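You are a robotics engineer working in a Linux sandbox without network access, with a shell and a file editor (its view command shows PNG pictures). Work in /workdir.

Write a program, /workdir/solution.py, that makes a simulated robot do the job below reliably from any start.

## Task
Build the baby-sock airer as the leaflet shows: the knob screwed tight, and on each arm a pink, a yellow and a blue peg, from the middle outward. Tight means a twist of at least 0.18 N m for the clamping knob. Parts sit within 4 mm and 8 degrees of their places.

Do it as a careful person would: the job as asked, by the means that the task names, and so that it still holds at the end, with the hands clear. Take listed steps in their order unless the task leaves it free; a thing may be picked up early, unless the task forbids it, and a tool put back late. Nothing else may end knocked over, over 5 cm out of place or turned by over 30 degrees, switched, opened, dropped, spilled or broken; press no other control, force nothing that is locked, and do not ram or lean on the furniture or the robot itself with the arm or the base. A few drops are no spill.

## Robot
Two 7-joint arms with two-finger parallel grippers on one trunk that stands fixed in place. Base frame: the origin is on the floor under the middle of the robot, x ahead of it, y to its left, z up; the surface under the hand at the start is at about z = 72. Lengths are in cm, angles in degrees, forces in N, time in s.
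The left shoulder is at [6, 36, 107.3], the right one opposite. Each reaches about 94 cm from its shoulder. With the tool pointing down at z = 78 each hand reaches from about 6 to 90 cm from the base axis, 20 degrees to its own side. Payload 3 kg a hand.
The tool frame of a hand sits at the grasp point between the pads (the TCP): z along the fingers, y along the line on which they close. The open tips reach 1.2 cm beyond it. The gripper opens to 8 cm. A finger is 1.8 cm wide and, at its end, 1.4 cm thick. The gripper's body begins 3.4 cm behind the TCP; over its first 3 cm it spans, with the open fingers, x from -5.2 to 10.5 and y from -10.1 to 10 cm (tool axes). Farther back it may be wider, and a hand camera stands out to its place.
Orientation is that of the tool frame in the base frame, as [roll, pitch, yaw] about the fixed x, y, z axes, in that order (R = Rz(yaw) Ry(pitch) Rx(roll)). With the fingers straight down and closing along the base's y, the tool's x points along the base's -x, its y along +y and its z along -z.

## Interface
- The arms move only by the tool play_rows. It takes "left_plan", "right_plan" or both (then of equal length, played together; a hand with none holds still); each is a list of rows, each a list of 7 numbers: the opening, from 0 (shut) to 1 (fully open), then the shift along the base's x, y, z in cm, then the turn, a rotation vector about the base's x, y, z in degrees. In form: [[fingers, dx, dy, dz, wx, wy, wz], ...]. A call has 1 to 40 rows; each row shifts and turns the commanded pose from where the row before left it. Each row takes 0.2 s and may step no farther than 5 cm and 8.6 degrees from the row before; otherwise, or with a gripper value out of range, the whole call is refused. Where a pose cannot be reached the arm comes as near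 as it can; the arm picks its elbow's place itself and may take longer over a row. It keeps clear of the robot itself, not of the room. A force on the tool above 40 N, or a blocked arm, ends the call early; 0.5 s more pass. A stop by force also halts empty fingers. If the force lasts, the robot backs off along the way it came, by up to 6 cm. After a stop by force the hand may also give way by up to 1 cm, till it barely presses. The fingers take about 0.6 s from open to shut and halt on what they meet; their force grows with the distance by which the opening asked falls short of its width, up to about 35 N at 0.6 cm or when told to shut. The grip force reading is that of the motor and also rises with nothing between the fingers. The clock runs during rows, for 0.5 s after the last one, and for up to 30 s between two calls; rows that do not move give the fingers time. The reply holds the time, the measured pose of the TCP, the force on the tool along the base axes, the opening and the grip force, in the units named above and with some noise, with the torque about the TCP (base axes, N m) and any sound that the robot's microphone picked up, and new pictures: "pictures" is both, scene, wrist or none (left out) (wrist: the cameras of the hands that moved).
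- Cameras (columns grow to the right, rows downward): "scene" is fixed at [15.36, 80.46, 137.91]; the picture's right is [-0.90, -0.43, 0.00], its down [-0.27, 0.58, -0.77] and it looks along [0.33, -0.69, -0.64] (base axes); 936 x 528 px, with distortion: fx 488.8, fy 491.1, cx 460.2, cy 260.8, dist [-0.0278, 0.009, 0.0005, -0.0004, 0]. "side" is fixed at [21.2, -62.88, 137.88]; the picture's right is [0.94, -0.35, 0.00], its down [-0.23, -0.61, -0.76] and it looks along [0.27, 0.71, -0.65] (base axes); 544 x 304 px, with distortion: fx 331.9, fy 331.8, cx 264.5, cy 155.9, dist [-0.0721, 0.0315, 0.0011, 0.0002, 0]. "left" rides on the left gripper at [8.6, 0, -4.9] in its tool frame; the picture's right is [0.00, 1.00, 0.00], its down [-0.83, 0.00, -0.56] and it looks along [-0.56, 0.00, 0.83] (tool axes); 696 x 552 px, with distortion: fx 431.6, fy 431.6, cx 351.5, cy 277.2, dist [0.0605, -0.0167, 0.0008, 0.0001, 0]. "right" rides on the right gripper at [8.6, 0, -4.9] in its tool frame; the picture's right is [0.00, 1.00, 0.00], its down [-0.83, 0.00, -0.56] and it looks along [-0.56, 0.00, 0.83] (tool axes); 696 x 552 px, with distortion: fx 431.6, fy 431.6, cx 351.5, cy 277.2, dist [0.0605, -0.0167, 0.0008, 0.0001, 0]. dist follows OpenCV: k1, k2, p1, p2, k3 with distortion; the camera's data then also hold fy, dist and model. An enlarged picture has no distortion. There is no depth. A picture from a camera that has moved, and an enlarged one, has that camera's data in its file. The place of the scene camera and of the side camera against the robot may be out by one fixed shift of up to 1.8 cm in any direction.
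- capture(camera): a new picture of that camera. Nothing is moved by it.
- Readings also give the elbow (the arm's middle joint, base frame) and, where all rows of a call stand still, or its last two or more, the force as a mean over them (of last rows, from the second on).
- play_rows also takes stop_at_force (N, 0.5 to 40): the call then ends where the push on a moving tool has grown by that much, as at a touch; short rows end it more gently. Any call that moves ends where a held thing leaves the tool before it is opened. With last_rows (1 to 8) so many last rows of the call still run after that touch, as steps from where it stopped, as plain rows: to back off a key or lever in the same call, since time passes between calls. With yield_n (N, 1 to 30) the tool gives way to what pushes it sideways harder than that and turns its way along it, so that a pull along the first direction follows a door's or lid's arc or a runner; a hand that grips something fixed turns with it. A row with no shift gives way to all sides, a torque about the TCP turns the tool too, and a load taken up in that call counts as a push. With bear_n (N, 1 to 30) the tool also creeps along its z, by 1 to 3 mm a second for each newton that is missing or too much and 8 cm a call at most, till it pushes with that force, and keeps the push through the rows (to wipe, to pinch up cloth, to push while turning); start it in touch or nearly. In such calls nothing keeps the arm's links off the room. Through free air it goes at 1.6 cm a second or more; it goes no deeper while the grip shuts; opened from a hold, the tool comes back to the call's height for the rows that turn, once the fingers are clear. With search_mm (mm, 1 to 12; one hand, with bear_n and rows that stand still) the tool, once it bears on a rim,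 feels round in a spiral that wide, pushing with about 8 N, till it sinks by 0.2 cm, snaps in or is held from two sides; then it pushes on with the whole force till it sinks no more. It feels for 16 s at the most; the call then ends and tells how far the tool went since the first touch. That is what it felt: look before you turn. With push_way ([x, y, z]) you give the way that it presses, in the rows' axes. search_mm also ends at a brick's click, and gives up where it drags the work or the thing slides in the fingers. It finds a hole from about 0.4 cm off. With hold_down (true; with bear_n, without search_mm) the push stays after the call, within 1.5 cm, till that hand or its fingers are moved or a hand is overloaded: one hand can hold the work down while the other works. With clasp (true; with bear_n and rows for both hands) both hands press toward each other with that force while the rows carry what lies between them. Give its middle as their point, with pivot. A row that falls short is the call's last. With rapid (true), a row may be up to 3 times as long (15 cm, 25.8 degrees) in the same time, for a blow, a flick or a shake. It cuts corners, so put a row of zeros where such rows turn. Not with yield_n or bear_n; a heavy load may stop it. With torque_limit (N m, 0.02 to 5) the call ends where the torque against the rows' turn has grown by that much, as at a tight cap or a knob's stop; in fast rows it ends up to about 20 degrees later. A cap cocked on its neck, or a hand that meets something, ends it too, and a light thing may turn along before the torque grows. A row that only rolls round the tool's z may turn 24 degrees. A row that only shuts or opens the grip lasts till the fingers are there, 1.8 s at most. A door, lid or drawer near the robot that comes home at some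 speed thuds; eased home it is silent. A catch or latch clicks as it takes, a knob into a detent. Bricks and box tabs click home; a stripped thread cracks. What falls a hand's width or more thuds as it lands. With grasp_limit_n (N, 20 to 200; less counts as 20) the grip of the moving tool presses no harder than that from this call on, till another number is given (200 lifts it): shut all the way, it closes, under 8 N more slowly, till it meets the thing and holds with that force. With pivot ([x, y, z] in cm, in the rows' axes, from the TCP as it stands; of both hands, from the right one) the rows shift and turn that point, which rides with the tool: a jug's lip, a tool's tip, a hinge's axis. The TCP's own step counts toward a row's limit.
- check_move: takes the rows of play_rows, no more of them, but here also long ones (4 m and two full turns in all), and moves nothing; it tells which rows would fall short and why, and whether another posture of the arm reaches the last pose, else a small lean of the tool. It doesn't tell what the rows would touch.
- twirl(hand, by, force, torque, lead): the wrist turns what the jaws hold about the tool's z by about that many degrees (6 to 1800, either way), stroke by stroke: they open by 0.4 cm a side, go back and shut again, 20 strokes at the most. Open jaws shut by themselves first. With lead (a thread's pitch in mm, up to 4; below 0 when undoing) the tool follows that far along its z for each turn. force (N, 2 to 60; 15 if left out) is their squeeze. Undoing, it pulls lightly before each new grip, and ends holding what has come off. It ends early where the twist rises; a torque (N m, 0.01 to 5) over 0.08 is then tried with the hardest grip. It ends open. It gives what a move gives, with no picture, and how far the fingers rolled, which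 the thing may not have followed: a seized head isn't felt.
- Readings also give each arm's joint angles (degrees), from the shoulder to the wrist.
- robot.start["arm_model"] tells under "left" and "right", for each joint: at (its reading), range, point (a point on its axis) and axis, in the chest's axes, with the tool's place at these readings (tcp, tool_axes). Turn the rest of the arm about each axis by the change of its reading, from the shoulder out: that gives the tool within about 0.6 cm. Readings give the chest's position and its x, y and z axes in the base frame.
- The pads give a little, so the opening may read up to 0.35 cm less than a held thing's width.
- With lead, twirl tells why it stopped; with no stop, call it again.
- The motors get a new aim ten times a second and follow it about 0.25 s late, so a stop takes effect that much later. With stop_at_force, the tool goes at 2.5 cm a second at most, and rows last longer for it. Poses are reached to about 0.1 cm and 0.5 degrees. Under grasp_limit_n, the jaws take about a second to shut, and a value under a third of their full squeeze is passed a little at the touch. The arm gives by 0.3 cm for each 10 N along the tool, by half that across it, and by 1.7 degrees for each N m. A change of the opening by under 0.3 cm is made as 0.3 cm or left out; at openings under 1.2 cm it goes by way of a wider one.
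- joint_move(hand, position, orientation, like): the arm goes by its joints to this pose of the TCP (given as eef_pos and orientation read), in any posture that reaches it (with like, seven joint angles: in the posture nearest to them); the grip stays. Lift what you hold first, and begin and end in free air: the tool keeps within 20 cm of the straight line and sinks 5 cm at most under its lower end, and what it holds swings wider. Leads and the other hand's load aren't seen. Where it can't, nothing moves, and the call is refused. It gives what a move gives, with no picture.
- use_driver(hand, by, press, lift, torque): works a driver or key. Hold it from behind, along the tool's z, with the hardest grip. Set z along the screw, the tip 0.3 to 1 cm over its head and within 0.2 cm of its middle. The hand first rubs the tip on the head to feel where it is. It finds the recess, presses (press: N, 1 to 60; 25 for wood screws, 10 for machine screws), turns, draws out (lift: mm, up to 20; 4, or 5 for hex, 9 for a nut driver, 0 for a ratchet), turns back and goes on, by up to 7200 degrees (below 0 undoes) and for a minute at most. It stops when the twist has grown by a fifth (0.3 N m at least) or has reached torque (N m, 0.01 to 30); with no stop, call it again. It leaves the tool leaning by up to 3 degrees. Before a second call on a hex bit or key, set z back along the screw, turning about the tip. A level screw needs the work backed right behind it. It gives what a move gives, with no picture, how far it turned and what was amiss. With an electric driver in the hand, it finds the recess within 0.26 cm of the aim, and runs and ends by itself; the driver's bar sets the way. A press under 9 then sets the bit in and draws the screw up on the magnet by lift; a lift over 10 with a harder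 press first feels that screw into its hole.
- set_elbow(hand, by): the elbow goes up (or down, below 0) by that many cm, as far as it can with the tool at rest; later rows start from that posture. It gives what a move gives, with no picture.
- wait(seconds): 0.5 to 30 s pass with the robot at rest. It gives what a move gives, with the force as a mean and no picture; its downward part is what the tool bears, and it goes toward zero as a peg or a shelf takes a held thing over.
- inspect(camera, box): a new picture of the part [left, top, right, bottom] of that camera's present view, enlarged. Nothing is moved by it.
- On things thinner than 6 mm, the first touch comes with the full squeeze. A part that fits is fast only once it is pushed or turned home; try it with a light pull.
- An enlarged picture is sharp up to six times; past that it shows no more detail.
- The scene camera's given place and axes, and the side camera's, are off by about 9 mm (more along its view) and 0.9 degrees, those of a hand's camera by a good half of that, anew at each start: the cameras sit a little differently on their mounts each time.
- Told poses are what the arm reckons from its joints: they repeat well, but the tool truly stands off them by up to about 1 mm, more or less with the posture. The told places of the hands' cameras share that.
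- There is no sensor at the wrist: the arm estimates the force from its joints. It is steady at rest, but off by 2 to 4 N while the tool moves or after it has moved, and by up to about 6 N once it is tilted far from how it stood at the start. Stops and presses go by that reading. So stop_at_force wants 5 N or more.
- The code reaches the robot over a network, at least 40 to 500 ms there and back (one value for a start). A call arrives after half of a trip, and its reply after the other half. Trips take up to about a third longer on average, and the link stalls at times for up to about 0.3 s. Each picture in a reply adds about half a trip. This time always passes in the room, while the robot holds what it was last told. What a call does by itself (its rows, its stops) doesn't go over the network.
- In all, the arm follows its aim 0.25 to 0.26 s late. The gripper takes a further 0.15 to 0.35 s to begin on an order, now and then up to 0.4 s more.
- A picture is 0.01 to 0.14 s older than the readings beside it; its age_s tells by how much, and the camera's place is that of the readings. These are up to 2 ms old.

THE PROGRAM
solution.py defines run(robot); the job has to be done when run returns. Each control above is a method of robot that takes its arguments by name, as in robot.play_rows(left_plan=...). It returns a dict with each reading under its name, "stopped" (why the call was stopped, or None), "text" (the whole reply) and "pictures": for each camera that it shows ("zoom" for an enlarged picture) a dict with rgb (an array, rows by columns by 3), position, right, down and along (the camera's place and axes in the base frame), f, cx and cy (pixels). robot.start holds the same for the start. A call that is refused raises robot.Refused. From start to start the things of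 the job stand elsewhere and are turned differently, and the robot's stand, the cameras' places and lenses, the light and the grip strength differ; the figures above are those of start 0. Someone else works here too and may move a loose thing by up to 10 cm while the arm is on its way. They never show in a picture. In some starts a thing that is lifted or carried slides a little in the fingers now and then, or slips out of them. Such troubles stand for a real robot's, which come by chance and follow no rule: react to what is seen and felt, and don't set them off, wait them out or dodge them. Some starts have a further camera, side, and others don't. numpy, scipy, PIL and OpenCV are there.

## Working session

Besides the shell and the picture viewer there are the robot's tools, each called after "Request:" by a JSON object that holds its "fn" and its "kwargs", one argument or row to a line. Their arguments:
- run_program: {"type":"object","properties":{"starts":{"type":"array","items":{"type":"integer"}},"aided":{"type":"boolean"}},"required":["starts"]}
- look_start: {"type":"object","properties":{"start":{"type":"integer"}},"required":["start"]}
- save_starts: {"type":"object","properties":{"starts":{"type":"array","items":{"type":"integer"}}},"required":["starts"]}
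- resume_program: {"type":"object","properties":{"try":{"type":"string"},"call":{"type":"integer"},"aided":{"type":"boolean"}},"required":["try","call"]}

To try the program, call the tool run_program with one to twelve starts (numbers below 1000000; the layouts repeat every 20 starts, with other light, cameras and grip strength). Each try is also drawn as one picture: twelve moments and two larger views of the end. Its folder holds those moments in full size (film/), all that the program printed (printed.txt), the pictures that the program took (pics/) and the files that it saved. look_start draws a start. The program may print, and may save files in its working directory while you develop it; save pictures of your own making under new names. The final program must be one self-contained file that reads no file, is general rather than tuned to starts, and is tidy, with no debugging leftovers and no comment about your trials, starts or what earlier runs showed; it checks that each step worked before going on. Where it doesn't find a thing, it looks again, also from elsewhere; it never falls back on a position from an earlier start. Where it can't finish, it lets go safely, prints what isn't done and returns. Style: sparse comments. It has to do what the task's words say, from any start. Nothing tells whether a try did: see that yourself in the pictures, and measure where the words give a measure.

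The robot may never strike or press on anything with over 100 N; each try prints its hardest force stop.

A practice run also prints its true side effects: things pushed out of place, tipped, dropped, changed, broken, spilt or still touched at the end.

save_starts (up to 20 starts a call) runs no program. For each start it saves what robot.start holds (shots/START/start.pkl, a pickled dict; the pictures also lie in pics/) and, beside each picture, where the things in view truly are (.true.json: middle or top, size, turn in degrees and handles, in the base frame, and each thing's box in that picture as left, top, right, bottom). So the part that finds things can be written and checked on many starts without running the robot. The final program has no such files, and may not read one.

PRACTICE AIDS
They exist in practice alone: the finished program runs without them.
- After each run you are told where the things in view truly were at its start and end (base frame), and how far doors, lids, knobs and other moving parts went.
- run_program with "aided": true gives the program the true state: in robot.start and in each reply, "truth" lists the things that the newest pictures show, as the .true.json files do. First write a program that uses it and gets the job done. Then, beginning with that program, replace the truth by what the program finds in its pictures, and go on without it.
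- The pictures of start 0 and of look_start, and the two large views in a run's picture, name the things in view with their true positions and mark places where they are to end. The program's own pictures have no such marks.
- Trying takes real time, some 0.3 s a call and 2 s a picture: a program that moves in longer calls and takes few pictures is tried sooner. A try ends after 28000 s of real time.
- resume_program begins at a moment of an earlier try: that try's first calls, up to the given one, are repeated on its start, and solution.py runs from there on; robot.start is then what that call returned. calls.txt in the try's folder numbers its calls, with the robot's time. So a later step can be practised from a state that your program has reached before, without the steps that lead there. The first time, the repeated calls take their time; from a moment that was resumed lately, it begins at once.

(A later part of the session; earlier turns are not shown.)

```bash
cd /workdir; cat src/30_vision.py src/40_kin.py
```

```text
# ------------------------------------------------------------------ vision

class View:
    """An undistorted picture and the pose of the camera that took it."""

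    def __init__(self, picture, mount=np.eye(4)):
        rgb, self.f = np.ascontiguousarray(picture["rgb"]), picture["f"]
        self.centre = np.array([picture["cx"], picture["cy"]], float) - 0.5
        if "dist" in picture:
            lens = np.diag([self.f, picture.get("fy", self.f), 1.0])
            lens[:2, 2] = self.centre
            ideal = lens.copy()
            ideal[1, 1] = self.f
            rgb = cv2.undistort(rgb, lens, np.array(picture["dist"], float), None, ideal)
        self.rgb = rgb
        self.size = np.array(rgb.shape[1::-1])
        axes = np.c_[picture["right"], picture["down"], picture["along"]]
        self.told = shift(*picture["position"])
        self.told[:3, :3] = Rotation.from_matrix(axes).as_matrix()
        self.pose = self.told @ mount
        self.blurs, self.fields, self.masks = {}, {}, {}

    def blurred(self, sigma):
        if sigma not in self.blurs:
            self.blurs[sigma] = cv2.GaussianBlur(self.rgb.astype(np.float32), (0, 0), sigma)
        return self.blurs[sigma]

    def pixels(self, local):
        return local[..., :2] / np.maximum(local[..., 2:], 0.1) * self.f + self.centre

    def project(self, points):
        return self.pixels(apply(inv(self.pose), points))

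    def inside(self, uv, margin=3):
        return ((uv >= margin) & (uv < self.size - 1 - margin)).all(-1)

    def at_height(self, uv, z):
        ray = self.pose[:3, :3] @ np.r_[(uv - self.centre) / self.f, 1]
        return self.pose[:3, 3] + ray * (z - self.pose[2, 3]) / min(ray[2], -1e-3)

    def sample(self, uv, sigma):
        grid = np.float32(uv).reshape(len(uv), -1, 2)
        values = cv2.remap(self.blurred(sigma), grid, None, cv2.INTER_LINEAR,
                           borderMode=cv2.BORDER_REPLICATE)
        return values.reshape(*uv.shape[:-1], 3)

    def unhidden(self, points, screens):
        clear = np.ones(len(points), bool)
        for shape, pose in screens:
            back = inv(pose)
            clear[clear] = ~shape.hides(apply(back, points[clear]), apply(back, self.pose[:3, 3]))
        return clear


class Trace:
    """The edges of one shape that a view should show, and what it shows there."""

    def __init__(self, view, shape, local, screens=(), most=None):
        self.view = view
        eye = inv(local)[:3, 3]
        points, shown = shape.contour(eye)
        if most:
            shown &= np.arange(len(shown)) * 0.618034 % 1 < most / max(shown.sum(), 1)
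        shown &= view.inside(view.pixels(apply(local, points)))
        shown[shown] = ~shape.hides(points[shown], eye)
        shown[shown] = view.unhidden(apply(view.pose @ local, points[shown]), screens)
        self.index = np.flatnonzero(shown)
        self.points = points[shown]
        self.uv = view.pixels(apply(local, self.points))
        ahead = view.pixels(apply(local, self.points + 0.01 * shape.along[shown]))
        self.along = unit(ahead - self.uv)
        self.across = self.along[:, ::-1] * [1, -1]
        self.scale = view.f / max(apply(local, shape.middle)[2], 5.0)

    def measure(self, reach):
        """Find up to four edges across each sample, within reach (cm)."""
        count = len(self.uv)
        self.found, self.weight = np.zeros((count, 4)), np.zeros((count, 4))
        if not count:
            return
        step = max(1, round(reach * self.scale / 14))
        half = max(4, int(reach * self.scale / step)) + 2
        across = np.arange(-half, half + 1)[:, None, None] * step * self.across[:, None, None]
        along = np.arange(-2, 3)[:, None] * max(1.5, step * 0.7) * self.along[:, None, None]
        profile = self.view.sample(self.uv[:, None, None] + across + along, 0.7 * step).mean(2)
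        slope = norm(profile[:, 2:] - profile[:, :-2], axis=2)
        left, mid, right = slope[:, :-2], slope[:, 1:-1], slope[:, 2:]
        contrast = mid * 170 / (profile[:, 2:-2].mean(2) + 50)
        peak = np.where((mid >= left) & (mid > right) & (contrast > 6), contrast, 0)
        # Sharpening leaves weak echoes beside a strong edge.
        peak[peak < 0.3 * cv2.dilate(peak, np.ones((1, 9 if step == 1 else 3), np.uint8))] = 0
        fine = (left - right) / (2 * np.minimum(left + right - 2 * mid, -1e-6))
        place = (np.arange(2 - half, half - 1) + np.clip(fine, -0.5, 0.5)) * step
        best = np.argsort(-peak, axis=1)[:, :4]
        strength = np.take_along_axis(peak, best, 1)
        self.found = np.take_along_axis(place, best, 1)
        self.weight = strength / (strength + 12)

    def travel(self, local):
        return ((self.view.pixels(apply(local, self.points)) - self.uv) * self.across).sum(1)

    def misses(self, local, width):
        """Distance (cm) to the likeliest edge of each sample, and the trust in it."""
        miss = (self.travel(local)[:, None] - self.found) / self.scale
        width = max(width, 0.8 / self.scale)
        trust = self.weight / (1 + (miss / width) ** 2) ** 2
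        rows, best = np.arange(len(miss)), trust.argmax(1)
        return miss[rows, best], trust[rows, best]

    def hits(self, local):
        miss = np.abs(self.travel(local)[:, None] - self.found)
        return ((miss < max(1.3, 0.04 * self.scale)) & (self.weight > 0)).any(1)


def solve(pairs, locate, sigma, reach):
    """Fit parameters, with prior spread sigma about 0, to edges in pictures.

    pairs lists (view, shape, screens); locate maps the parameters to the pose
    of each shape in its camera. Returns the parameters, their covariance, and
    for each pair which of its edge samples were found.
    """
    sigma = np.asarray(sigma, float)
    x, prior = np.zeros(len(sigma)), np.diag(sigma ** -2.0)
    stages = [r for r in (1.2, 0.8, 0.5, 0.3, 0.2) if r < reach]
    for r in [reach] + stages + [0.12, 0.08]:
        traces = [Trace(v, s, local, screens) for (v, s, screens), local in zip(pairs, locate(x))]
        for trace in traces:
            trace.measure(r)
        jacobian = np.array([
            np.concatenate([t.travel(local) / t.scale for t, local in zip(traces, locate(x + d))])
            for d in np.eye(len(x)) * 1e-3]).T / 1e-3
        for width in r * np.array([0.7, 0.7, 0.5, 0.5, 0.35, 0.35]):
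            both = [t.misses(local, width) for t, local in zip(traces, locate(x))]
            miss, trust = (np.concatenate(column) for column in zip(*both))
            weighted = jacobian.T * trust / max(1.5 * width, 0.04) ** 2
            normal = weighted @ jacobian + prior
            x = x - np.linalg.solve(normal, weighted @ miss + prior @ x)
    return x, inv(normal), [t.hits(local) for t, local in zip(traces, locate(x))]


class Fit:
    def __init__(self, pose, hits, spread):
        self.pose, self.count, self.spread = pose, len(hits), spread
        self.share = hits.sum() / max(len(hits), 25)


def fit(views, shape, pose, sigma, reach, screens=(), pivot=None):
    """The pose near this one that best explains the edges in the views."""
    pivot = apply(pose, shape.middle if pivot is None else pivot)

    def locate(x):
        errors = np.vstack([np.zeros(3), x[6:].reshape(-1, 3)])
        return [inv(view.pose) @ shift(*error) @ nudge(pose, x, pivot) for view, error in zip(views, errors)]

    pairs = [(view, shape, [*view.fingers, *screens]) for view in views]
    x, cov, hits = solve(pairs, locate, [*sigma] + [0.02] * 3 * (len(views) - 1), reach)
    return Fit(nudge(pose, x, pivot), np.concatenate(hits), np.sqrt(np.diag(cov)))


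def edge_directions(view, sigma):
    """Per pixel, the doubled angle of the edge near it, as a vector."""
    if sigma not in view.fields:
        picture = np.log(view.blurred(max(0.8, sigma * 0.6)) + 40)
        gx, gy = (cv2.Sobel(picture, -1, *d, scale=1 / 8) for d in ((1, 0), (0, 1)))
        field = np.dstack([(gx * gx - gy * gy).sum(2), (2 * gx * gy).sum(2), (gx * gx + gy * gy).sum(2)])
        field = cv2.GaussianBlur(field / (np.sqrt(field[..., 2:]) + 1e-4), (0, 0), sigma)
        view.fields[sigma] = field[..., :2] / (field[..., 2:] + 0.05 / sigma)
    return view.fields[sigma]


def match(view, shape, pose, offsets, screens, colour):
    """How well the shape matches the picture at each offset from the pose."""
    local = inv(view.pose) @ pose
    trace = Trace(view, shape, local, [*view.fingers, *screens], most=130)
    if len(trace.uv) < 12:
        return np.zeros(len(offsets))
    moves = np.float32(offsets @ view.pose[:3, :3])[:, None]

    def read(image, points):
        uv = np.float32(view.pixels(np.float32(apply(local, points)) + moves))
        return cv2.remap(image, uv, None, cv2.INTER_NEAREST).reshape(len(moves), -1)

    field = edge_directions(view, 1.3 ** max(0, round(np.log(0.13 * trace.scale) / np.log(1.3))))
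    nx, ny = trace.across.T
    wanted = np.float32(np.c_[nx * nx - ny * ny, 2 * nx * ny]).ravel()
    scores = read(field, trace.points) @ wanted / (len(nx) + 12)
    if colour in (*PALETTE, "white"):
        scores *= np.minimum(1, 0.2 + read(np.uint8(colour_mask(view, colour)), shape.probes).mean(1))
    return scores


def square(radius, step=0.25):
    steps = np.arange(-round(radius / step), round(radius / step) + 1) * step
    return np.array([(x, y, 0) for x in steps for y in steps])


def sweep(views, shape, poses, offsets, screens=(), keep=3, colour=None):
    """Try each pose at each offset; return those that match best."""
    ranked = []
    for pose in poses:
        scores = np.mean([match(view, shape, pose, offsets, screens, colour) for view in views], axis=0)
        ranked.append((scores.max(), shift(*offsets[scores.argmax()]) @ pose))
    ranked.sort(key=lambda entry: -entry[0])
    kept = []
    for score, pose in ranked:
        if score < 0.1 or len(kept) == keep:
            break
        if all(norm(apply(pose, shape.corners) - apply(p, shape.corners), axis=1).max() > 0.7 for p in kept):
            kept.append(pose)
    return kept


# Colours as (log red/green, log blue/green), less those of the table's wood.
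PALETTE = {"wood": (0, 0), "neutral": (-0.21, 0.41), "green": (-0.48, 0.32),
           "pink": (0.2, 0.5), "yellow": (-0.05, -0.43), "blue": (-0.6, 0.68)}


def tones(view):
    level = np.log(view.blurred(1.4) + 6)
    return np.dstack([level[..., 0] - level[..., 1], level[..., 2] - level[..., 1], level[..., 1]])


def wood_tone(view):
    tone = tones(view).reshape(-1, 3)
    wooden = (tone[:, 0] > 0.03) & (tone[:, 0] - tone[:, 1] > 0.45)
    return np.median(tone[wooden] if wooden.any() else tone, axis=0), wooden.mean()


def colour_mask(view, colour):
    if not view.masks:
        own, share = wood_tone(view)
        tone = tones(view) - (own if share > 0.25 else view.hand.wood)
        labels = np.argmin([norm(tone[..., :2] - c, axis=2) for c in PALETTE.values()], axis=0)
        view.masks = {name: labels == i for i, name in enumerate(PALETTE)}
        view.masks["metal"] = view.masks["neutral"]
        view.masks["white"] = view.masks["neutral"] & (tone[..., 2] > 0.15)
        view.masks["yellow"] |= view.masks["wood"] & (tone[..., 1] < -0.1) & (tone[..., 0] < -0.05)
    return view.masks[colour]


def colour_share(views, colour, points, screens=()):
    """The share of the points, as far as they show, that have this colour."""
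    hits = []
    for view in views:
        uv = view.project(points)
        u, v = uv[view.inside(uv) & view.unhidden(points, [*view.fingers, *screens])].round().astype(int).T
        hits += list(colour_mask(view, colour)[v, u])
    return np.mean(hits) if hits else 0.0


# -------------------------------------------------------------- kinematics

class Kinematics:
    """The arm's joints, for many postures at once; angles in degrees."""

    def __init__(self, model, chest):
        self.rest = np.array(model["at"], float)
        self.low, self.high = np.array(model["range"], float).T
        self.points = apply(chest, model["point"])
        self.axes = unit(np.array(model["axis"]) @ chest[:3, :3].T)
        tool = shift(*model["tcp"])
        tool[:3, :3] = Rotation.from_matrix(np.transpose(model["tool_axes"])).as_matrix()
        self.tool = chest @ tool
        self.shoulder = self.points[0]

    def forward(self, joints):
        pose = np.tile(np.eye(4), (len(joints), 1, 1))
        points, axes = [], []
        for point, axis, angle in zip(self.points, self.axes, np.radians(joints - self.rest).T):
            points.append(pose[:, :3, :3] @ point + pose[:, :3, 3])
            axes.append(pose[:, :3, :3] @ axis)
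            link = np.tile(np.eye(4), (len(joints), 1, 1))
            link[:, :3, :3] = Rotation.from_rotvec(angle[:, None] * axis).as_matrix()
            link[:, :3, 3] = point - link[:, :3, :3] @ point
            pose = pose @ link
        return pose @ self.tool, np.stack(points, 1), np.stack(axes, 1)

    def seed(self, goals):
        """Elbow-up postures that face the goals."""
        def bearing(v):
            return np.degrees(np.arctan2(v[..., 1], v[..., 0]))

        swing = bearing(goals[:, :3, 3] - self.shoulder) - bearing(self.tool[:3, 3] - self.shoulder)
        spin = goals[:, :3, :3] @ self.tool[:3, :3].T
        yaw = np.degrees(np.arctan2(spin[:, 1, 0] - spin[:, 0, 1], spin[:, 0, 0] + spin[:, 1, 1]))
        joints = np.tile(self.rest, (len(goals), 1))
        joints[:, 0] += swing * np.sign(self.axes[0, 2])
        middle = (self.low[6] + self.high[6]) / 2
        joints[:, 6] = middle + wrap(joints[:, 6] + (yaw - swing) * np.sign(self.axes[6, 2]) - middle)
        return joints

    def inverse(self, goals):
        """Elbow-up postures for the goals, and how awkward each is (inf: no way)."""
        goals = np.reshape(goals, (-1, 4, 4))
        joints = self.seed(goals)
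        for i in range(28):
            pose, points, axes = self.forward(joints)
            spin = Rotation.from_matrix(goals[:, :3, :3] @ pose[:, :3, :3].transpose(0, 2, 1))
            miss = np.c_[goals[:, :3, 3] - pose[:, :3, 3], 30 * spin.as_rotvec()]
            rates = np.concatenate([np.cross(axes, pose[:, None, :3, 3] - points), 30 * axes], 2)
            wish = np.zeros_like(joints)
            wish[:, 2] = -np.radians(joints[:, 2]) * (0.6 if i < 20 else 0)
            rest = miss - np.einsum("nj,njk->nk", wish, rates)
            gram = rates.transpose(0, 2, 1) @ rates + 0.5 * np.eye(6)
            step = wish + (rates @ np.linalg.solve(gram, rest[..., None]))[..., 0]
            joints = joints + np.degrees(step) / np.maximum(1, np.abs(step).max(1, keepdims=True) / 0.3)
            joints[:, 3] = np.clip(joints[:, 3], 32, 200)
        room = np.minimum(joints - self.low, self.high - joints) - (5, 5, 5, -8, 10, 8, 12)
        cost = np.maximum(0, 1 - room / 20).sum(1)
        cost += np.maximum(0, joints[:, 3] - 169) * 0.8 + np.maximum(0, 70 - joints[:, 3]) * 0.12
        cost[(room.min(1) < 0) | (joints[:, 3] < 44) | (norm(miss, axis=1) > 0.1)] = np.inf
        return joints, cost

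    def reaches(self, goals):
        return np.isfinite(self.inverse(goals)[1]).all()
```

```bash
cd /workdir; cat src/50_hand.py src/60_parts.py
```

```text
# ------------------------------------------------------------------- hands

DOWN = np.diag([-1.0, 1.0, -1.0, 1.0])
CAMERA = shift(8.6, 0.0, -4.875) @ turn(y=-34.22) @ turn(z=90)
ROW_SHIFT, ROW_TURN = 4.8, 8.3


class Setback(Exception):
    """A step did not work and has to be tried again."""


def shell(x, y, z, spacing):
    axes = [np.linspace(a, b, int((b - a) / spacing) + 2) for a, b in (x, y, z)]
    points = np.array(list(itertools.product(*axes)))
    return points[((points == points.min(0)) | (points == points.max(0))).any(1)]


FINGER_POINTS = np.vstack([shell((-0.9, 0.9), (0, 1.45), (-0.6, 1.2), 0.5),
                           shell((-1.0, 1.0), (1.2, 2.1), (-1.5, -1.2), 0.8),
                           shell((-1.1, 1.1), (1.3, 2.65), (-3.4, -1.8), 0.8)])
BODY_POINTS = np.vstack([shell((-3.0, 3.0), (-10.1, 10.1), (-11, -3.4), 1.4),
                         shell((-5.2, -3.0), (-1.8, 1.8), (-8, -3.4), 1.4),
                         shell((3.0, 7.0), (-1, 1), (-9, -6.0), 1.4),
                         shell((6.8, 10.5), (-2.3, 2.3), (-7.5, -3.4), 1.4),
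                         shell((-7, 7), (-7, 7), (-27, -12), 3.0)])


def rows_between(start, goal, yaw=0.0, pace=ROW_SHIFT):
    """Poses, a row apart, that also turn by yaw about the vertical on the way."""
    unturned = nudge(goal, np.r_[0, 0, 0, 0, 0, -yaw])
    step = gap(start, unturned)
    count = int(max(norm(step[:3]) / pace, norm(step[3:] + yaw * EZ) / ROW_TURN) * 1.01) + 1
    return [nudge(nudge(start, step * s), np.r_[0, 0, 0, 0, 0, yaw * s])
            for s in np.arange(1, count + 1) / count]


class Hand:
    def __init__(self, robot, name):
        self.robot, self.name = robot, name
        self.side = 1 if name == "left" else -1
        self.arm = Kinematics(robot.start["arm_model"][name], shift(*robot.start["chest position"]))
        self.mount, self.wood = np.eye(4), None
        self.other = self.holds = None
        self.read(robot.start)
        self.aim, self.opening = self.pose, min(self.width, 8.0)

    def read(self, reply):
        def reading(key):
            return np.array(reply[f"{self.name}_{key}"], float)

        self.pose = shift(*reading("eef_pos"))
        self.pose[:3, :3] = Rotation.from_euler("xyz", reading("orientation"), degrees=True).as_matrix()
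        self.joints, self.force = reading("joint angles"), reading("ft_force")
        self.torque, self.width = reading("torque"), float(reading("gripper_width"))

    def call(self, control, **arguments):
        try:
            reply = getattr(self.robot, control)(**arguments)
        except self.robot.Refused as refusal:
            raise Setback(f"the robot refused a move ({refusal})") from refusal
        for hand in (self, self.other):
            hand.read(reply)
            lag = gap(hand.pose, hand.aim)
            if norm(lag[:3]) > 0.3 or norm(lag[3:]) > 1.2 or (reply["stopped"] and hand is self):
                hand.aim = hand.pose
        dev_call(self, control, arguments, reply)  #DEV
        return reply

    def plan(self, poses):
        rows = []
        for pose in poses:
            rows.append([self.opening / 8, *map(float, gap(self.aim, pose))])
            self.aim = pose
        return {f"{self.name}_plan": rows}

    def follow(self, poses, **options):
        """Play the poses as rows; returns why that was stopped, or None."""
        for first in range(0, len(poses), 40):
            stopped = self.call("play_rows", **self.plan(poses[first:first + 40]), **options)["stopped"]
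            if stopped:
                return stopped
        return None

    def route(self, goal, start=None):
        """A straight way to the goal that turns the way the wrist can."""
        start = self.aim if start is None else start
        joints = self.arm.inverse(goal)[0][0]
        poses = self.arm.forward(np.linspace(self.joints, joints, 9))[0]
        poses[0], poses[-1] = start, goal
        yaw = sum(gap(a, b)[5] for a, b in zip(poses, poses[1:]))
        yaw = yaw if abs(yaw) > 90 else 0.0
        way = rows_between(start, goal, yaw)
        least = min(33, self.radius(start), self.radius(goal))
        if min(map(self.radius, way)) < least - 0.5:
            way = [self.at_radius(p, max(least, self.radius(p))) for p in rows_between(start, goal, yaw, 2.8)]
        return way

    def radius(self, pose):
        return norm(pose[:2, 3] - self.arm.shoulder[:2])

    def at_radius(self, pose, radius):
        return shift(*(pose[:2, 3] - self.arm.shoulder[:2]) * (radius / self.radius(pose) - 1)) @ pose

    def eased(self, height):
        """A pose above this one that is well within the arm's reach."""
        pose = self.at_radius(self.aim, np.clip(self.radius(self.aim), 36, 68))
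        return shift(z=max(0, height - pose[2, 3])) @ pose

    def crossing(self, pose):
        """The cost of working this far over on the other hand's side."""
        return max(0.0, -pose[1, 3] * self.side - 12) / 8

    def grip(self, opening):
        self.opening = float(np.clip(opening, 0, 8))
        self.follow([self.aim])

    def fingers(self, pose=None):
        pose = self.pose if pose is None else pose
        return [(FINGER, pose @ turn(z=a) @ shift(y=self.width / 2)) for a in (0, 180)]

    def look(self, points=None):
        """A picture from this hand, enlarged to frame the points."""
        lens = self.robot.start["pictures"][self.name]
        size = np.array(lens["rgb"].shape[1::-1])
        share = 1.0
        if points is not None:
            local = apply(inv(self.pose @ CAMERA @ self.mount), points)
            uv = local[:, :2] / np.maximum(local[:, 2:], 1) * lens["f"] + (lens["cx"], lens["cy"])
            low, high = np.clip(uv.min(0) - 30, 0, size), np.clip(uv.max(0) + 30, 0, size)
            share = max(0.3, *((high - low) / size))
        if share < 0.85:
            corner = np.clip((low + high - size * share) / 2, 0, size * (1 - share))
            box = [int(v) for v in (*corner, *(corner + size * share))]
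            picture = self.robot.inspect(camera=self.name, box=box)["pictures"]["zoom"]
        else:
            picture = self.robot.capture(camera=self.name)["pictures"][self.name]
        view = View(picture, self.mount)
        self.pose = view.told @ inv(CAMERA)
        view.hand, view.width, view.fingers = self, self.width, self.fingers()
        dev_look(self, view, picture)  #DEV
        return view

    def viewpoint(self, target, distance, yaw=0.0, lean=30.0):
        """The tool pose from which the camera faces the target."""
        camera = turn(z=yaw) @ turn(y=lean) @ DOWN @ CAMERA
        camera[:3, 3] = target - distance * unit(camera[:3, 2] - 0.1 * camera[:3, 1])
        return camera @ inv(CAMERA)


# ------------------------------------------------------------------- parts

class Kind:
    """What is known of a sort of part.

    sites: where the fingers can take it, as (point, width, how far beyond the
    TCP the point lies, [(bearing of the closing line, cost)]).
    height: how high it stands over the table when it is laid out.
    falls: how else it may come to lie.
    """

    def __init__(self, name, shape, colour, period, height, sites=(), falls=()):
        self.name, self.shape, self.colour = name, shape, colour
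        self.period, self.height, self.sites, self.falls = period, height, sites, falls

    def yaws(self, period):
        size = (self.shape.high - self.shape.low)[:3 if period == 360 else 2].max()
        return np.arange(0, period, min(12, 80 / size)) if period else [0.0]

    def resting(self):
        """The poses in which it can lie on the plane z = 0, round the origin."""
        for rest in (np.eye(4), *self.falls):
            pose = rest @ shift(*-self.shape.middle)
            pose = shift(z=-apply(pose, self.shape.points)[:, 2].min()) @ pose
            for yaw in self.yaws(self.period if abs(rest[2, 2]) > 0.99 else 360):
                yield turn(z=yaw) @ pose

    def grasps(self, leans):
        for point, width, depth, bearings in self.sites:
            for (bearing, cost), flip, lean in itertools.product(bearings, (0, 180), leans):
                pose = shift(*point) @ turn(z=bearing + flip) @ turn(y=lean) @ DOWN @ shift(z=-depth)
                yield pose, width, cost + 1.5 * (self.shape is ARM and flip > 0)


class Part:
    """A thing on the table; its pose is kept relative to what carries it."""

    def __init__(self, kind, pose):
        self.kind, self.shape, self.name = kind, kind.shape, kind.name
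        self.carrier, self.local = None, pose
        self.seated = self.lost = False
        self.width, self.tried = 0.0, []

    @property
    def pose(self):
        return self.carrier.pose @ self.local if self.carrier else self.local

    @pose.setter
    def pose(self, pose):
        self.local = inv(self.carrier.pose) @ pose if self.carrier else pose

    @property
    def middle(self):
        return apply(self.pose, self.shape.middle)

    def attach(self, carrier):
        pose = self.pose
        self.carrier = carrier
        self.pose = pose


ANY_WAY = [(b, 0) for b in range(0, 180, 30)]
SQUARE = [(0, 0), (90, 0)]
PEG_WAYS = [(0, 0), (30, 1), (-30, 1), (50, 2), (-50, 2), (70, 3), (-70, 3), (90, 3)]
KINDS = {kind.name: kind for kind in [
    Kind("foot", FOOT, "green", 90, 0),
    Kind("dish", DISH, "white", 0, TRAY_FLOOR, [((0, 0, 0.75), 5.4, 0.97, ANY_WAY)]),
    Kind("mast", MAST, "metal", 90, TRAY_FLOOR, [((0, 0, 13.75), 1.4, 0.3, SQUARE)], [turn(y=88)]),
    Kind("hub", HUB, "green", 90, TRAY_FLOOR, [((0, 0, 1.5), 5.9, 0.55, SQUARE)], [turn(y=90)]),
    Kind("arm", ARM, "white", 360, RAIL_TOP, [((5.35, 0, 0.55), 2.8, 0.5, [(0, 0)])],
         [turn(x=90), turn(x=-90), turn(x=180)]),
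    Kind("knob", KNOB, "green", 0, TRAY_FLOOR, [((0, 0, 1.35), 3.0, 0.55, ANY_WAY)], [turn(y=111), turn(y=180)]),
    *[Kind(f"{colour} peg", PEG, colour, 0, RACK_TOP, [((0, 0, 0.72), 2.2, 0.8, PEG_WAYS)],
           [turn(y=85), turn(x=85), turn(x=180)]) for colour in SLOTS],
]}
NEEDED = {name: 4 if kind.shape in (ARM, PEG) else 1 for name, kind in KINDS.items()}
```

```bash
cd /workdir; cat src/70_world.py
```

```text
# ------------------------------------------------------------- the table top

class Table:
    """Where everything is, and what the pictures say about it."""

    def __init__(self):
        self.height = 72.0
        self.parts = []
        self.rack = None

    def named(self, name):
        return [part for part in self.parts if part.name == name]

    def solids(self, without=()):
        found = [(p.shape, p.pose) for p in self.parts if p not in without and not p.lost]
        return found if self.rack is None else found + [(RACK, self.rack)]

    def screens(self, view, shape, pose, without=()):
        """What may stand between the camera and this shape."""
        middle, eye = apply(pose, shape.middle), view.pose[:3, 3]
        reach = norm(shape.high - shape.low) / 2
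        sight = np.linspace(middle, eye, 20)
        near = []
        for other, where in self.solids(without):
            local = apply(inv(where), sight)
            if norm(local - np.clip(local, other.low, other.high), axis=1).min() < reach + 1:
                near.append((other, where))
        return near

    def clearance(self, points, without=()):
        least = points[:, 2].min() - self.height
        for shape, pose in self.solids(without):
            local = apply(inv(pose), points)
            local = local[((local > shape.low - 3) & (local < shape.high + 3)).all(1)]
            if len(local):
                least = min(least, shape.distance(local).min())
        return least

    def refit(self, view, part, sigma, radius=0.0, variants=(), pivot=None):
        """Fit the part where it should be, and where a sweep of it and its variants puts it."""
        shape, screens = part.shape, self.screens(view, part.shape, part.pose, [part])
        result = fit([view], shape, part.pose, sigma, 0.3, screens, pivot)
        if radius and result.share < 0.9:
            for pose in sweep([view], shape, [part.pose, *variants], square(radius, 0.2), screens):
                other = fit([view], shape, pose, sigma, 0.3, screens, pivot)
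                if other.share > result.share + 0.02:
                    result = other
        dev_fit(view, part.name, part.shape, part.pose, result, screens)  #DEV
        return result

    def anchors(self, view, kind, height):
        """Groups of table points near which a part of this kind may lie."""
        size = np.sort(kind.shape.high - kind.shape.low)
        scale = view.f / (view.pose[2, 3] - height)
        mask = np.uint8(colour_mask(view, kind.colour))
        for part in self.parts:
            if part.kind.colour == kind.colour and not part.lost and not (part.shape is FOOT and part.seated):
                outline = cv2.convexHull(np.int32(view.project(apply(part.pose, part.shape.points)).clip(-9e3, 9e3)))
                for thickness in (-1, int(0.8 * scale) + 1):
                    cv2.drawContours(mask, [outline], 0, 0, thickness)
        mask = cv2.morphologyEx(mask, cv2.MORPH_OPEN, np.ones((3, 3), np.uint8))
        for outline in cv2.findContours(mask, cv2.RETR_EXTERNAL, cv2.CHAIN_APPROX_SIMPLE)[0]:
            if cv2.contourArea(outline) < 0.05 * size[0] * size[1] * scale ** 2:
                continue
            flat = np.float32([view.at_height(uv, height)[:2] for uv in cv2.convexHull(outline)[:, 0]])
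            centre, sides, _ = cv2.minAreaRect(flat)
            if max(sides) < 0.28 * size[2]:
                continue
            points = [centre]
            if max(sides) > size[2] + 4:
                grid = itertools.product(*(np.arange(max(a, -90), min(b, 90) + 2, 4.0)
                                           for a, b in zip(flat.min(0), flat.max(0))))
                points = [p for p in grid if cv2.pointPolygonTest(flat, tuple(map(float, p)), True) > -1]
            points = [p for p in points if 22 < p[0] < 76 and abs(p[1]) < 80]
            if 0 < len(points) < 40:
                yield points

    def detect(self, view, kind):
        """Upright parts of this kind in the view that are not yet known."""
        shape, z, found = kind.shape, self.height + kind.height, []
        for points in self.anchors(view, kind, z + shape.middle[2]):
            poses = [shift(*p, z) @ turn(z=yaw) @ shift(*-shape.middle[:2])
                     for p in points for yaw in kind.yaws(kind.period)]
            for pose in sweep([view], shape, poses, square(2.3), colour=kind.colour):
                screens = self.screens(view, shape, pose)
                result = fit([view], shape, pose, (0.5, 0.5, 0.03, 0.7, 0.7, 5), 0.5, screens)
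                if result.share > 0.6 and result.count > ENOUGH[shape] * len(shape.points):
                    if colour_share([view], kind.colour, apply(result.pose, shape.inner), screens) > 0.6:
                        found.append(result)
                        dev_fit(view, "detect " + kind.name, shape, pose, result, screens)  #DEV
        return found

    def suspects(self, view, part, everywhere):
        """Poses in which a view from above may show a lost part."""
        kind, z = part.kind, self.height + 0.3
        points = [p for group in self.anchors(view, kind, z + 1) for p in group]
        if everywhere:
            points = [p[:2] for p in view.at_height(view.centre, z) + square(12, 4.0)]
        points = sorted(points, key=lambda p: norm(p - part.middle[:2]))[:50]
        if not points:
            return []
        spots = np.vstack([np.r_[p, z] + square(2.1, 0.3) for p in points])
        rise = unit(view.pose[:3, 3] - spots)
        poses = list(kind.resting())
        return [pose for lift in (0, 2) for pose in
                sweep([view], part.shape, poses, spots + lift * rise, keep=4, colour=kind.colour)]

    def identify(self, views, part, guesses):
        """The pose of a lost part, from guesses that match the first of several views."""
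        shape, colour = part.shape, part.kind.colour
        screens = self.solids([part])
        leans = [np.zeros(3)] + [apply(turn(z=a), EX * tilt) for a in range(0, 360, 90) for tilt in (9, 18, 30)]
        ranked = []
        for guess in guesses:
            middle = apply(guess, shape.middle)
            length = guess[:3, (shape.high - shape.low).argmax()]
            heading = turn(z=np.degrees(np.arctan2(length[1], length[0])))
            poses = [nudge(guess, np.r_[0, 0, 0, apply(heading, lean)], middle) for lean in leans]
            ray = unit(views[0].pose[:3, 3] - middle)
            offsets = np.vstack([square(0.5) + ray * t for t in np.arange(self.height + 0.4 - middle[2], 8, 0.35)])
            ranked += sweep(views, shape, poses, offsets, keep=1, colour=colour)
        fits = [fit(views, shape, pose, (0.4, 0.4, 0.4, 6, 6, 6), 0.5, screens)
                for pose in sweep(views, shape, ranked, square(0), screens, 4, colour)]
        for f in fits: [dev_fit(v, "identify " + part.name, shape, f.pose, f, screens) for v in views[:3 if f.share == max(g.share for g in fits) else 0]]; log("  cand", round(f.share, 2), f.count, apply(f.pose, shape.middle), round(tilt_of(f.pose)), round(colour_share(views, colour, apply(f.pose, shape.inner), screens), 2))  #DEV
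        fits = [f for f in fits if f.share > 0.58 and f.count > 2 * ENOUGH[shape] * len(shape.points)
                and (shape is MAST or colour_share(views, colour, apply(f.pose, shape.inner), screens) > 0.5)
                and not self.taken(apply(f.pose, shape.inner))]
        return max(fits, key=lambda f: f.share).pose if fits else None

    def explained(self, view, points, part):
        """Whether the view shows another part of the same kind at these points."""
        for other in self.named(part.name):
            if not other.lost:
                outline = cv2.convexHull(np.float32(view.project(apply(other.pose, other.shape.points))))
                if np.mean([cv2.pointPolygonTest(outline, tuple(uv), False) > 0 for uv in view.project(points)]) > 0.7:
                    return True
        return False

    def covered(self, point):
        """Whether a known part stands on this point of the table."""
        return any(norm(part.middle[:2] - point[:2]) < (part.shape.high - part.shape.low)[:2].min() / 2
                   for part in self.parts if not part.lost)

    def taken(self, points):
        """Whether the points lie in a known part."""
        return any((shape.distance(apply(inv(pose), points)) < 0).mean() > 0.1 for shape, pose in self.solids())

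    def add(self, name, pose):
        if name in self.missing() and not self.taken(apply(pose, KINDS[name].shape.inner)):
            self.parts.append(Part(KINDS[name], pose))

    def take_stock(self, views, least):
        for name in ("foot", "dish", "hub", "knob", "arm"):
            if name in self.missing():
                found = [result for view in views for result in self.detect(view, KINDS[name])]
                for result in sorted(found, key=lambda result: -result.share):
                    if result.share > least:
                        self.add(name, result.pose)

    def missing(self):
        return [name for name, count in NEEDED.items() if len(self.named(name)) < count]

    def find_mast(self, views, around):
        """The mast mirrors the room, so it is told by its edges in several views at once."""
        grid = [np.r_[around[:2] + step, self.height + TRAY_FLOOR]
                for step in itertools.product(np.arange(-24, 25, 4.0), repeat=2) if norm(step) < 25]
        grid = [p for p in grid if not colour_share(views, "wood", p[None]) and not self.covered(p)]
        spots = sweep(views, MAST, [shift(*p) @ turn(z=yaw) for p in grid for yaw in (0, 30, 60)], square(2))
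        best, share = None, 0.5
        for spot in spots:
            for pose in sweep(views, MAST, [spot @ turn(z=yaw) for yaw in range(-42, 45, 6)], square(0.5), keep=1):
                fits = [fit([view], MAST, pose, (0.1, 0.1, 0.1, 0.5, 0.5, 3), 0.3) for view in views]
                for view, result in zip(views, fits): dev_fit(view, "detect mast", MAST, pose, result, [])  #DEV
                mean = np.average([f.share for f in fits], weights=[f.count + 1 for f in fits])
                if mean > share:
                    best, share = max(fits, key=lambda f: f.share * f.count).pose, mean
        if best is not None:
            self.add("mast", best)

    def find_rack(self, views):
        """Fit the rack round the coloured heads, and read which peg hangs in each slot."""
        view, top = views[0], self.height + RACK_TOP
        mask = np.uint8(np.any([colour_mask(view, colour) for colour in ("pink", "blue")], axis=0))
        _, _, sizes, spots = cv2.connectedComponentsWithStats(cv2.erode(mask, np.ones((5, 5), np.uint8)))
        spots = np.array([view.at_height(uv, top + 1) for uv in spots[1:]]).reshape(-1, 3)
        near = norm(spots[:, None] - spots, axis=2) < 16
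        if not len(spots):
            return
        spots = spots[near[near.sum(1).argmax()]]
        middle = (spots.min(0) + spots.max(0)) / 2
        poses = [shift(*middle[:2], self.height) @ turn(z=yaw) for yaw in np.arange(-90, 90, 1.5)]
        fits = [fit([view], FULL_RACK, pose, (0.5, 0.5, 0.1, 0.2, 0.2, 3), 0.3)
                for pose in sweep(views, FULL_RACK, sweep([view], FULL_RACK, poses, square(6)), square(4.5))]
        for f in fits: dev_fit(view, "rack", FULL_RACK, f.pose, f, [])  #DEV
        best = max(fits, key=lambda f: f.share, default=None)
        if best and best.share > 0.6:
            rack = shift(*best.pose[:2, 3], self.height) @ turn(z=yaw_of(best.pose))
            head = np.array(list(itertools.product((-0.4, 0, 0.4), (-0.4, 0, 0.4), (1.3,))))
            for slot in RACK_SLOTS:
                pose = rack @ shift(*slot, RACK_TOP) @ turn(z=90)
                votes = {colour: colour_share(views, colour, apply(pose, head)) for colour in SLOTS}
                colour = max(votes, key=votes.get)
                log("  detect slot", slot, colour, votes[colour])  #DEV
                if votes[colour] > 0.2:
                    self.add(f"{colour} peg", pose)
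            beside = sum(apply(inv(rack), arm.middle)[0] for arm in self.named("arm"))
            self.rack = rack @ turn(z=180 * (beside < 0))


ENOUGH = {FOOT: 0.4, DISH: 0.4, HUB: 0.25, KNOB: 0.35, ARM: 0.2, PEG: 0.07, MAST: 0.15}
```

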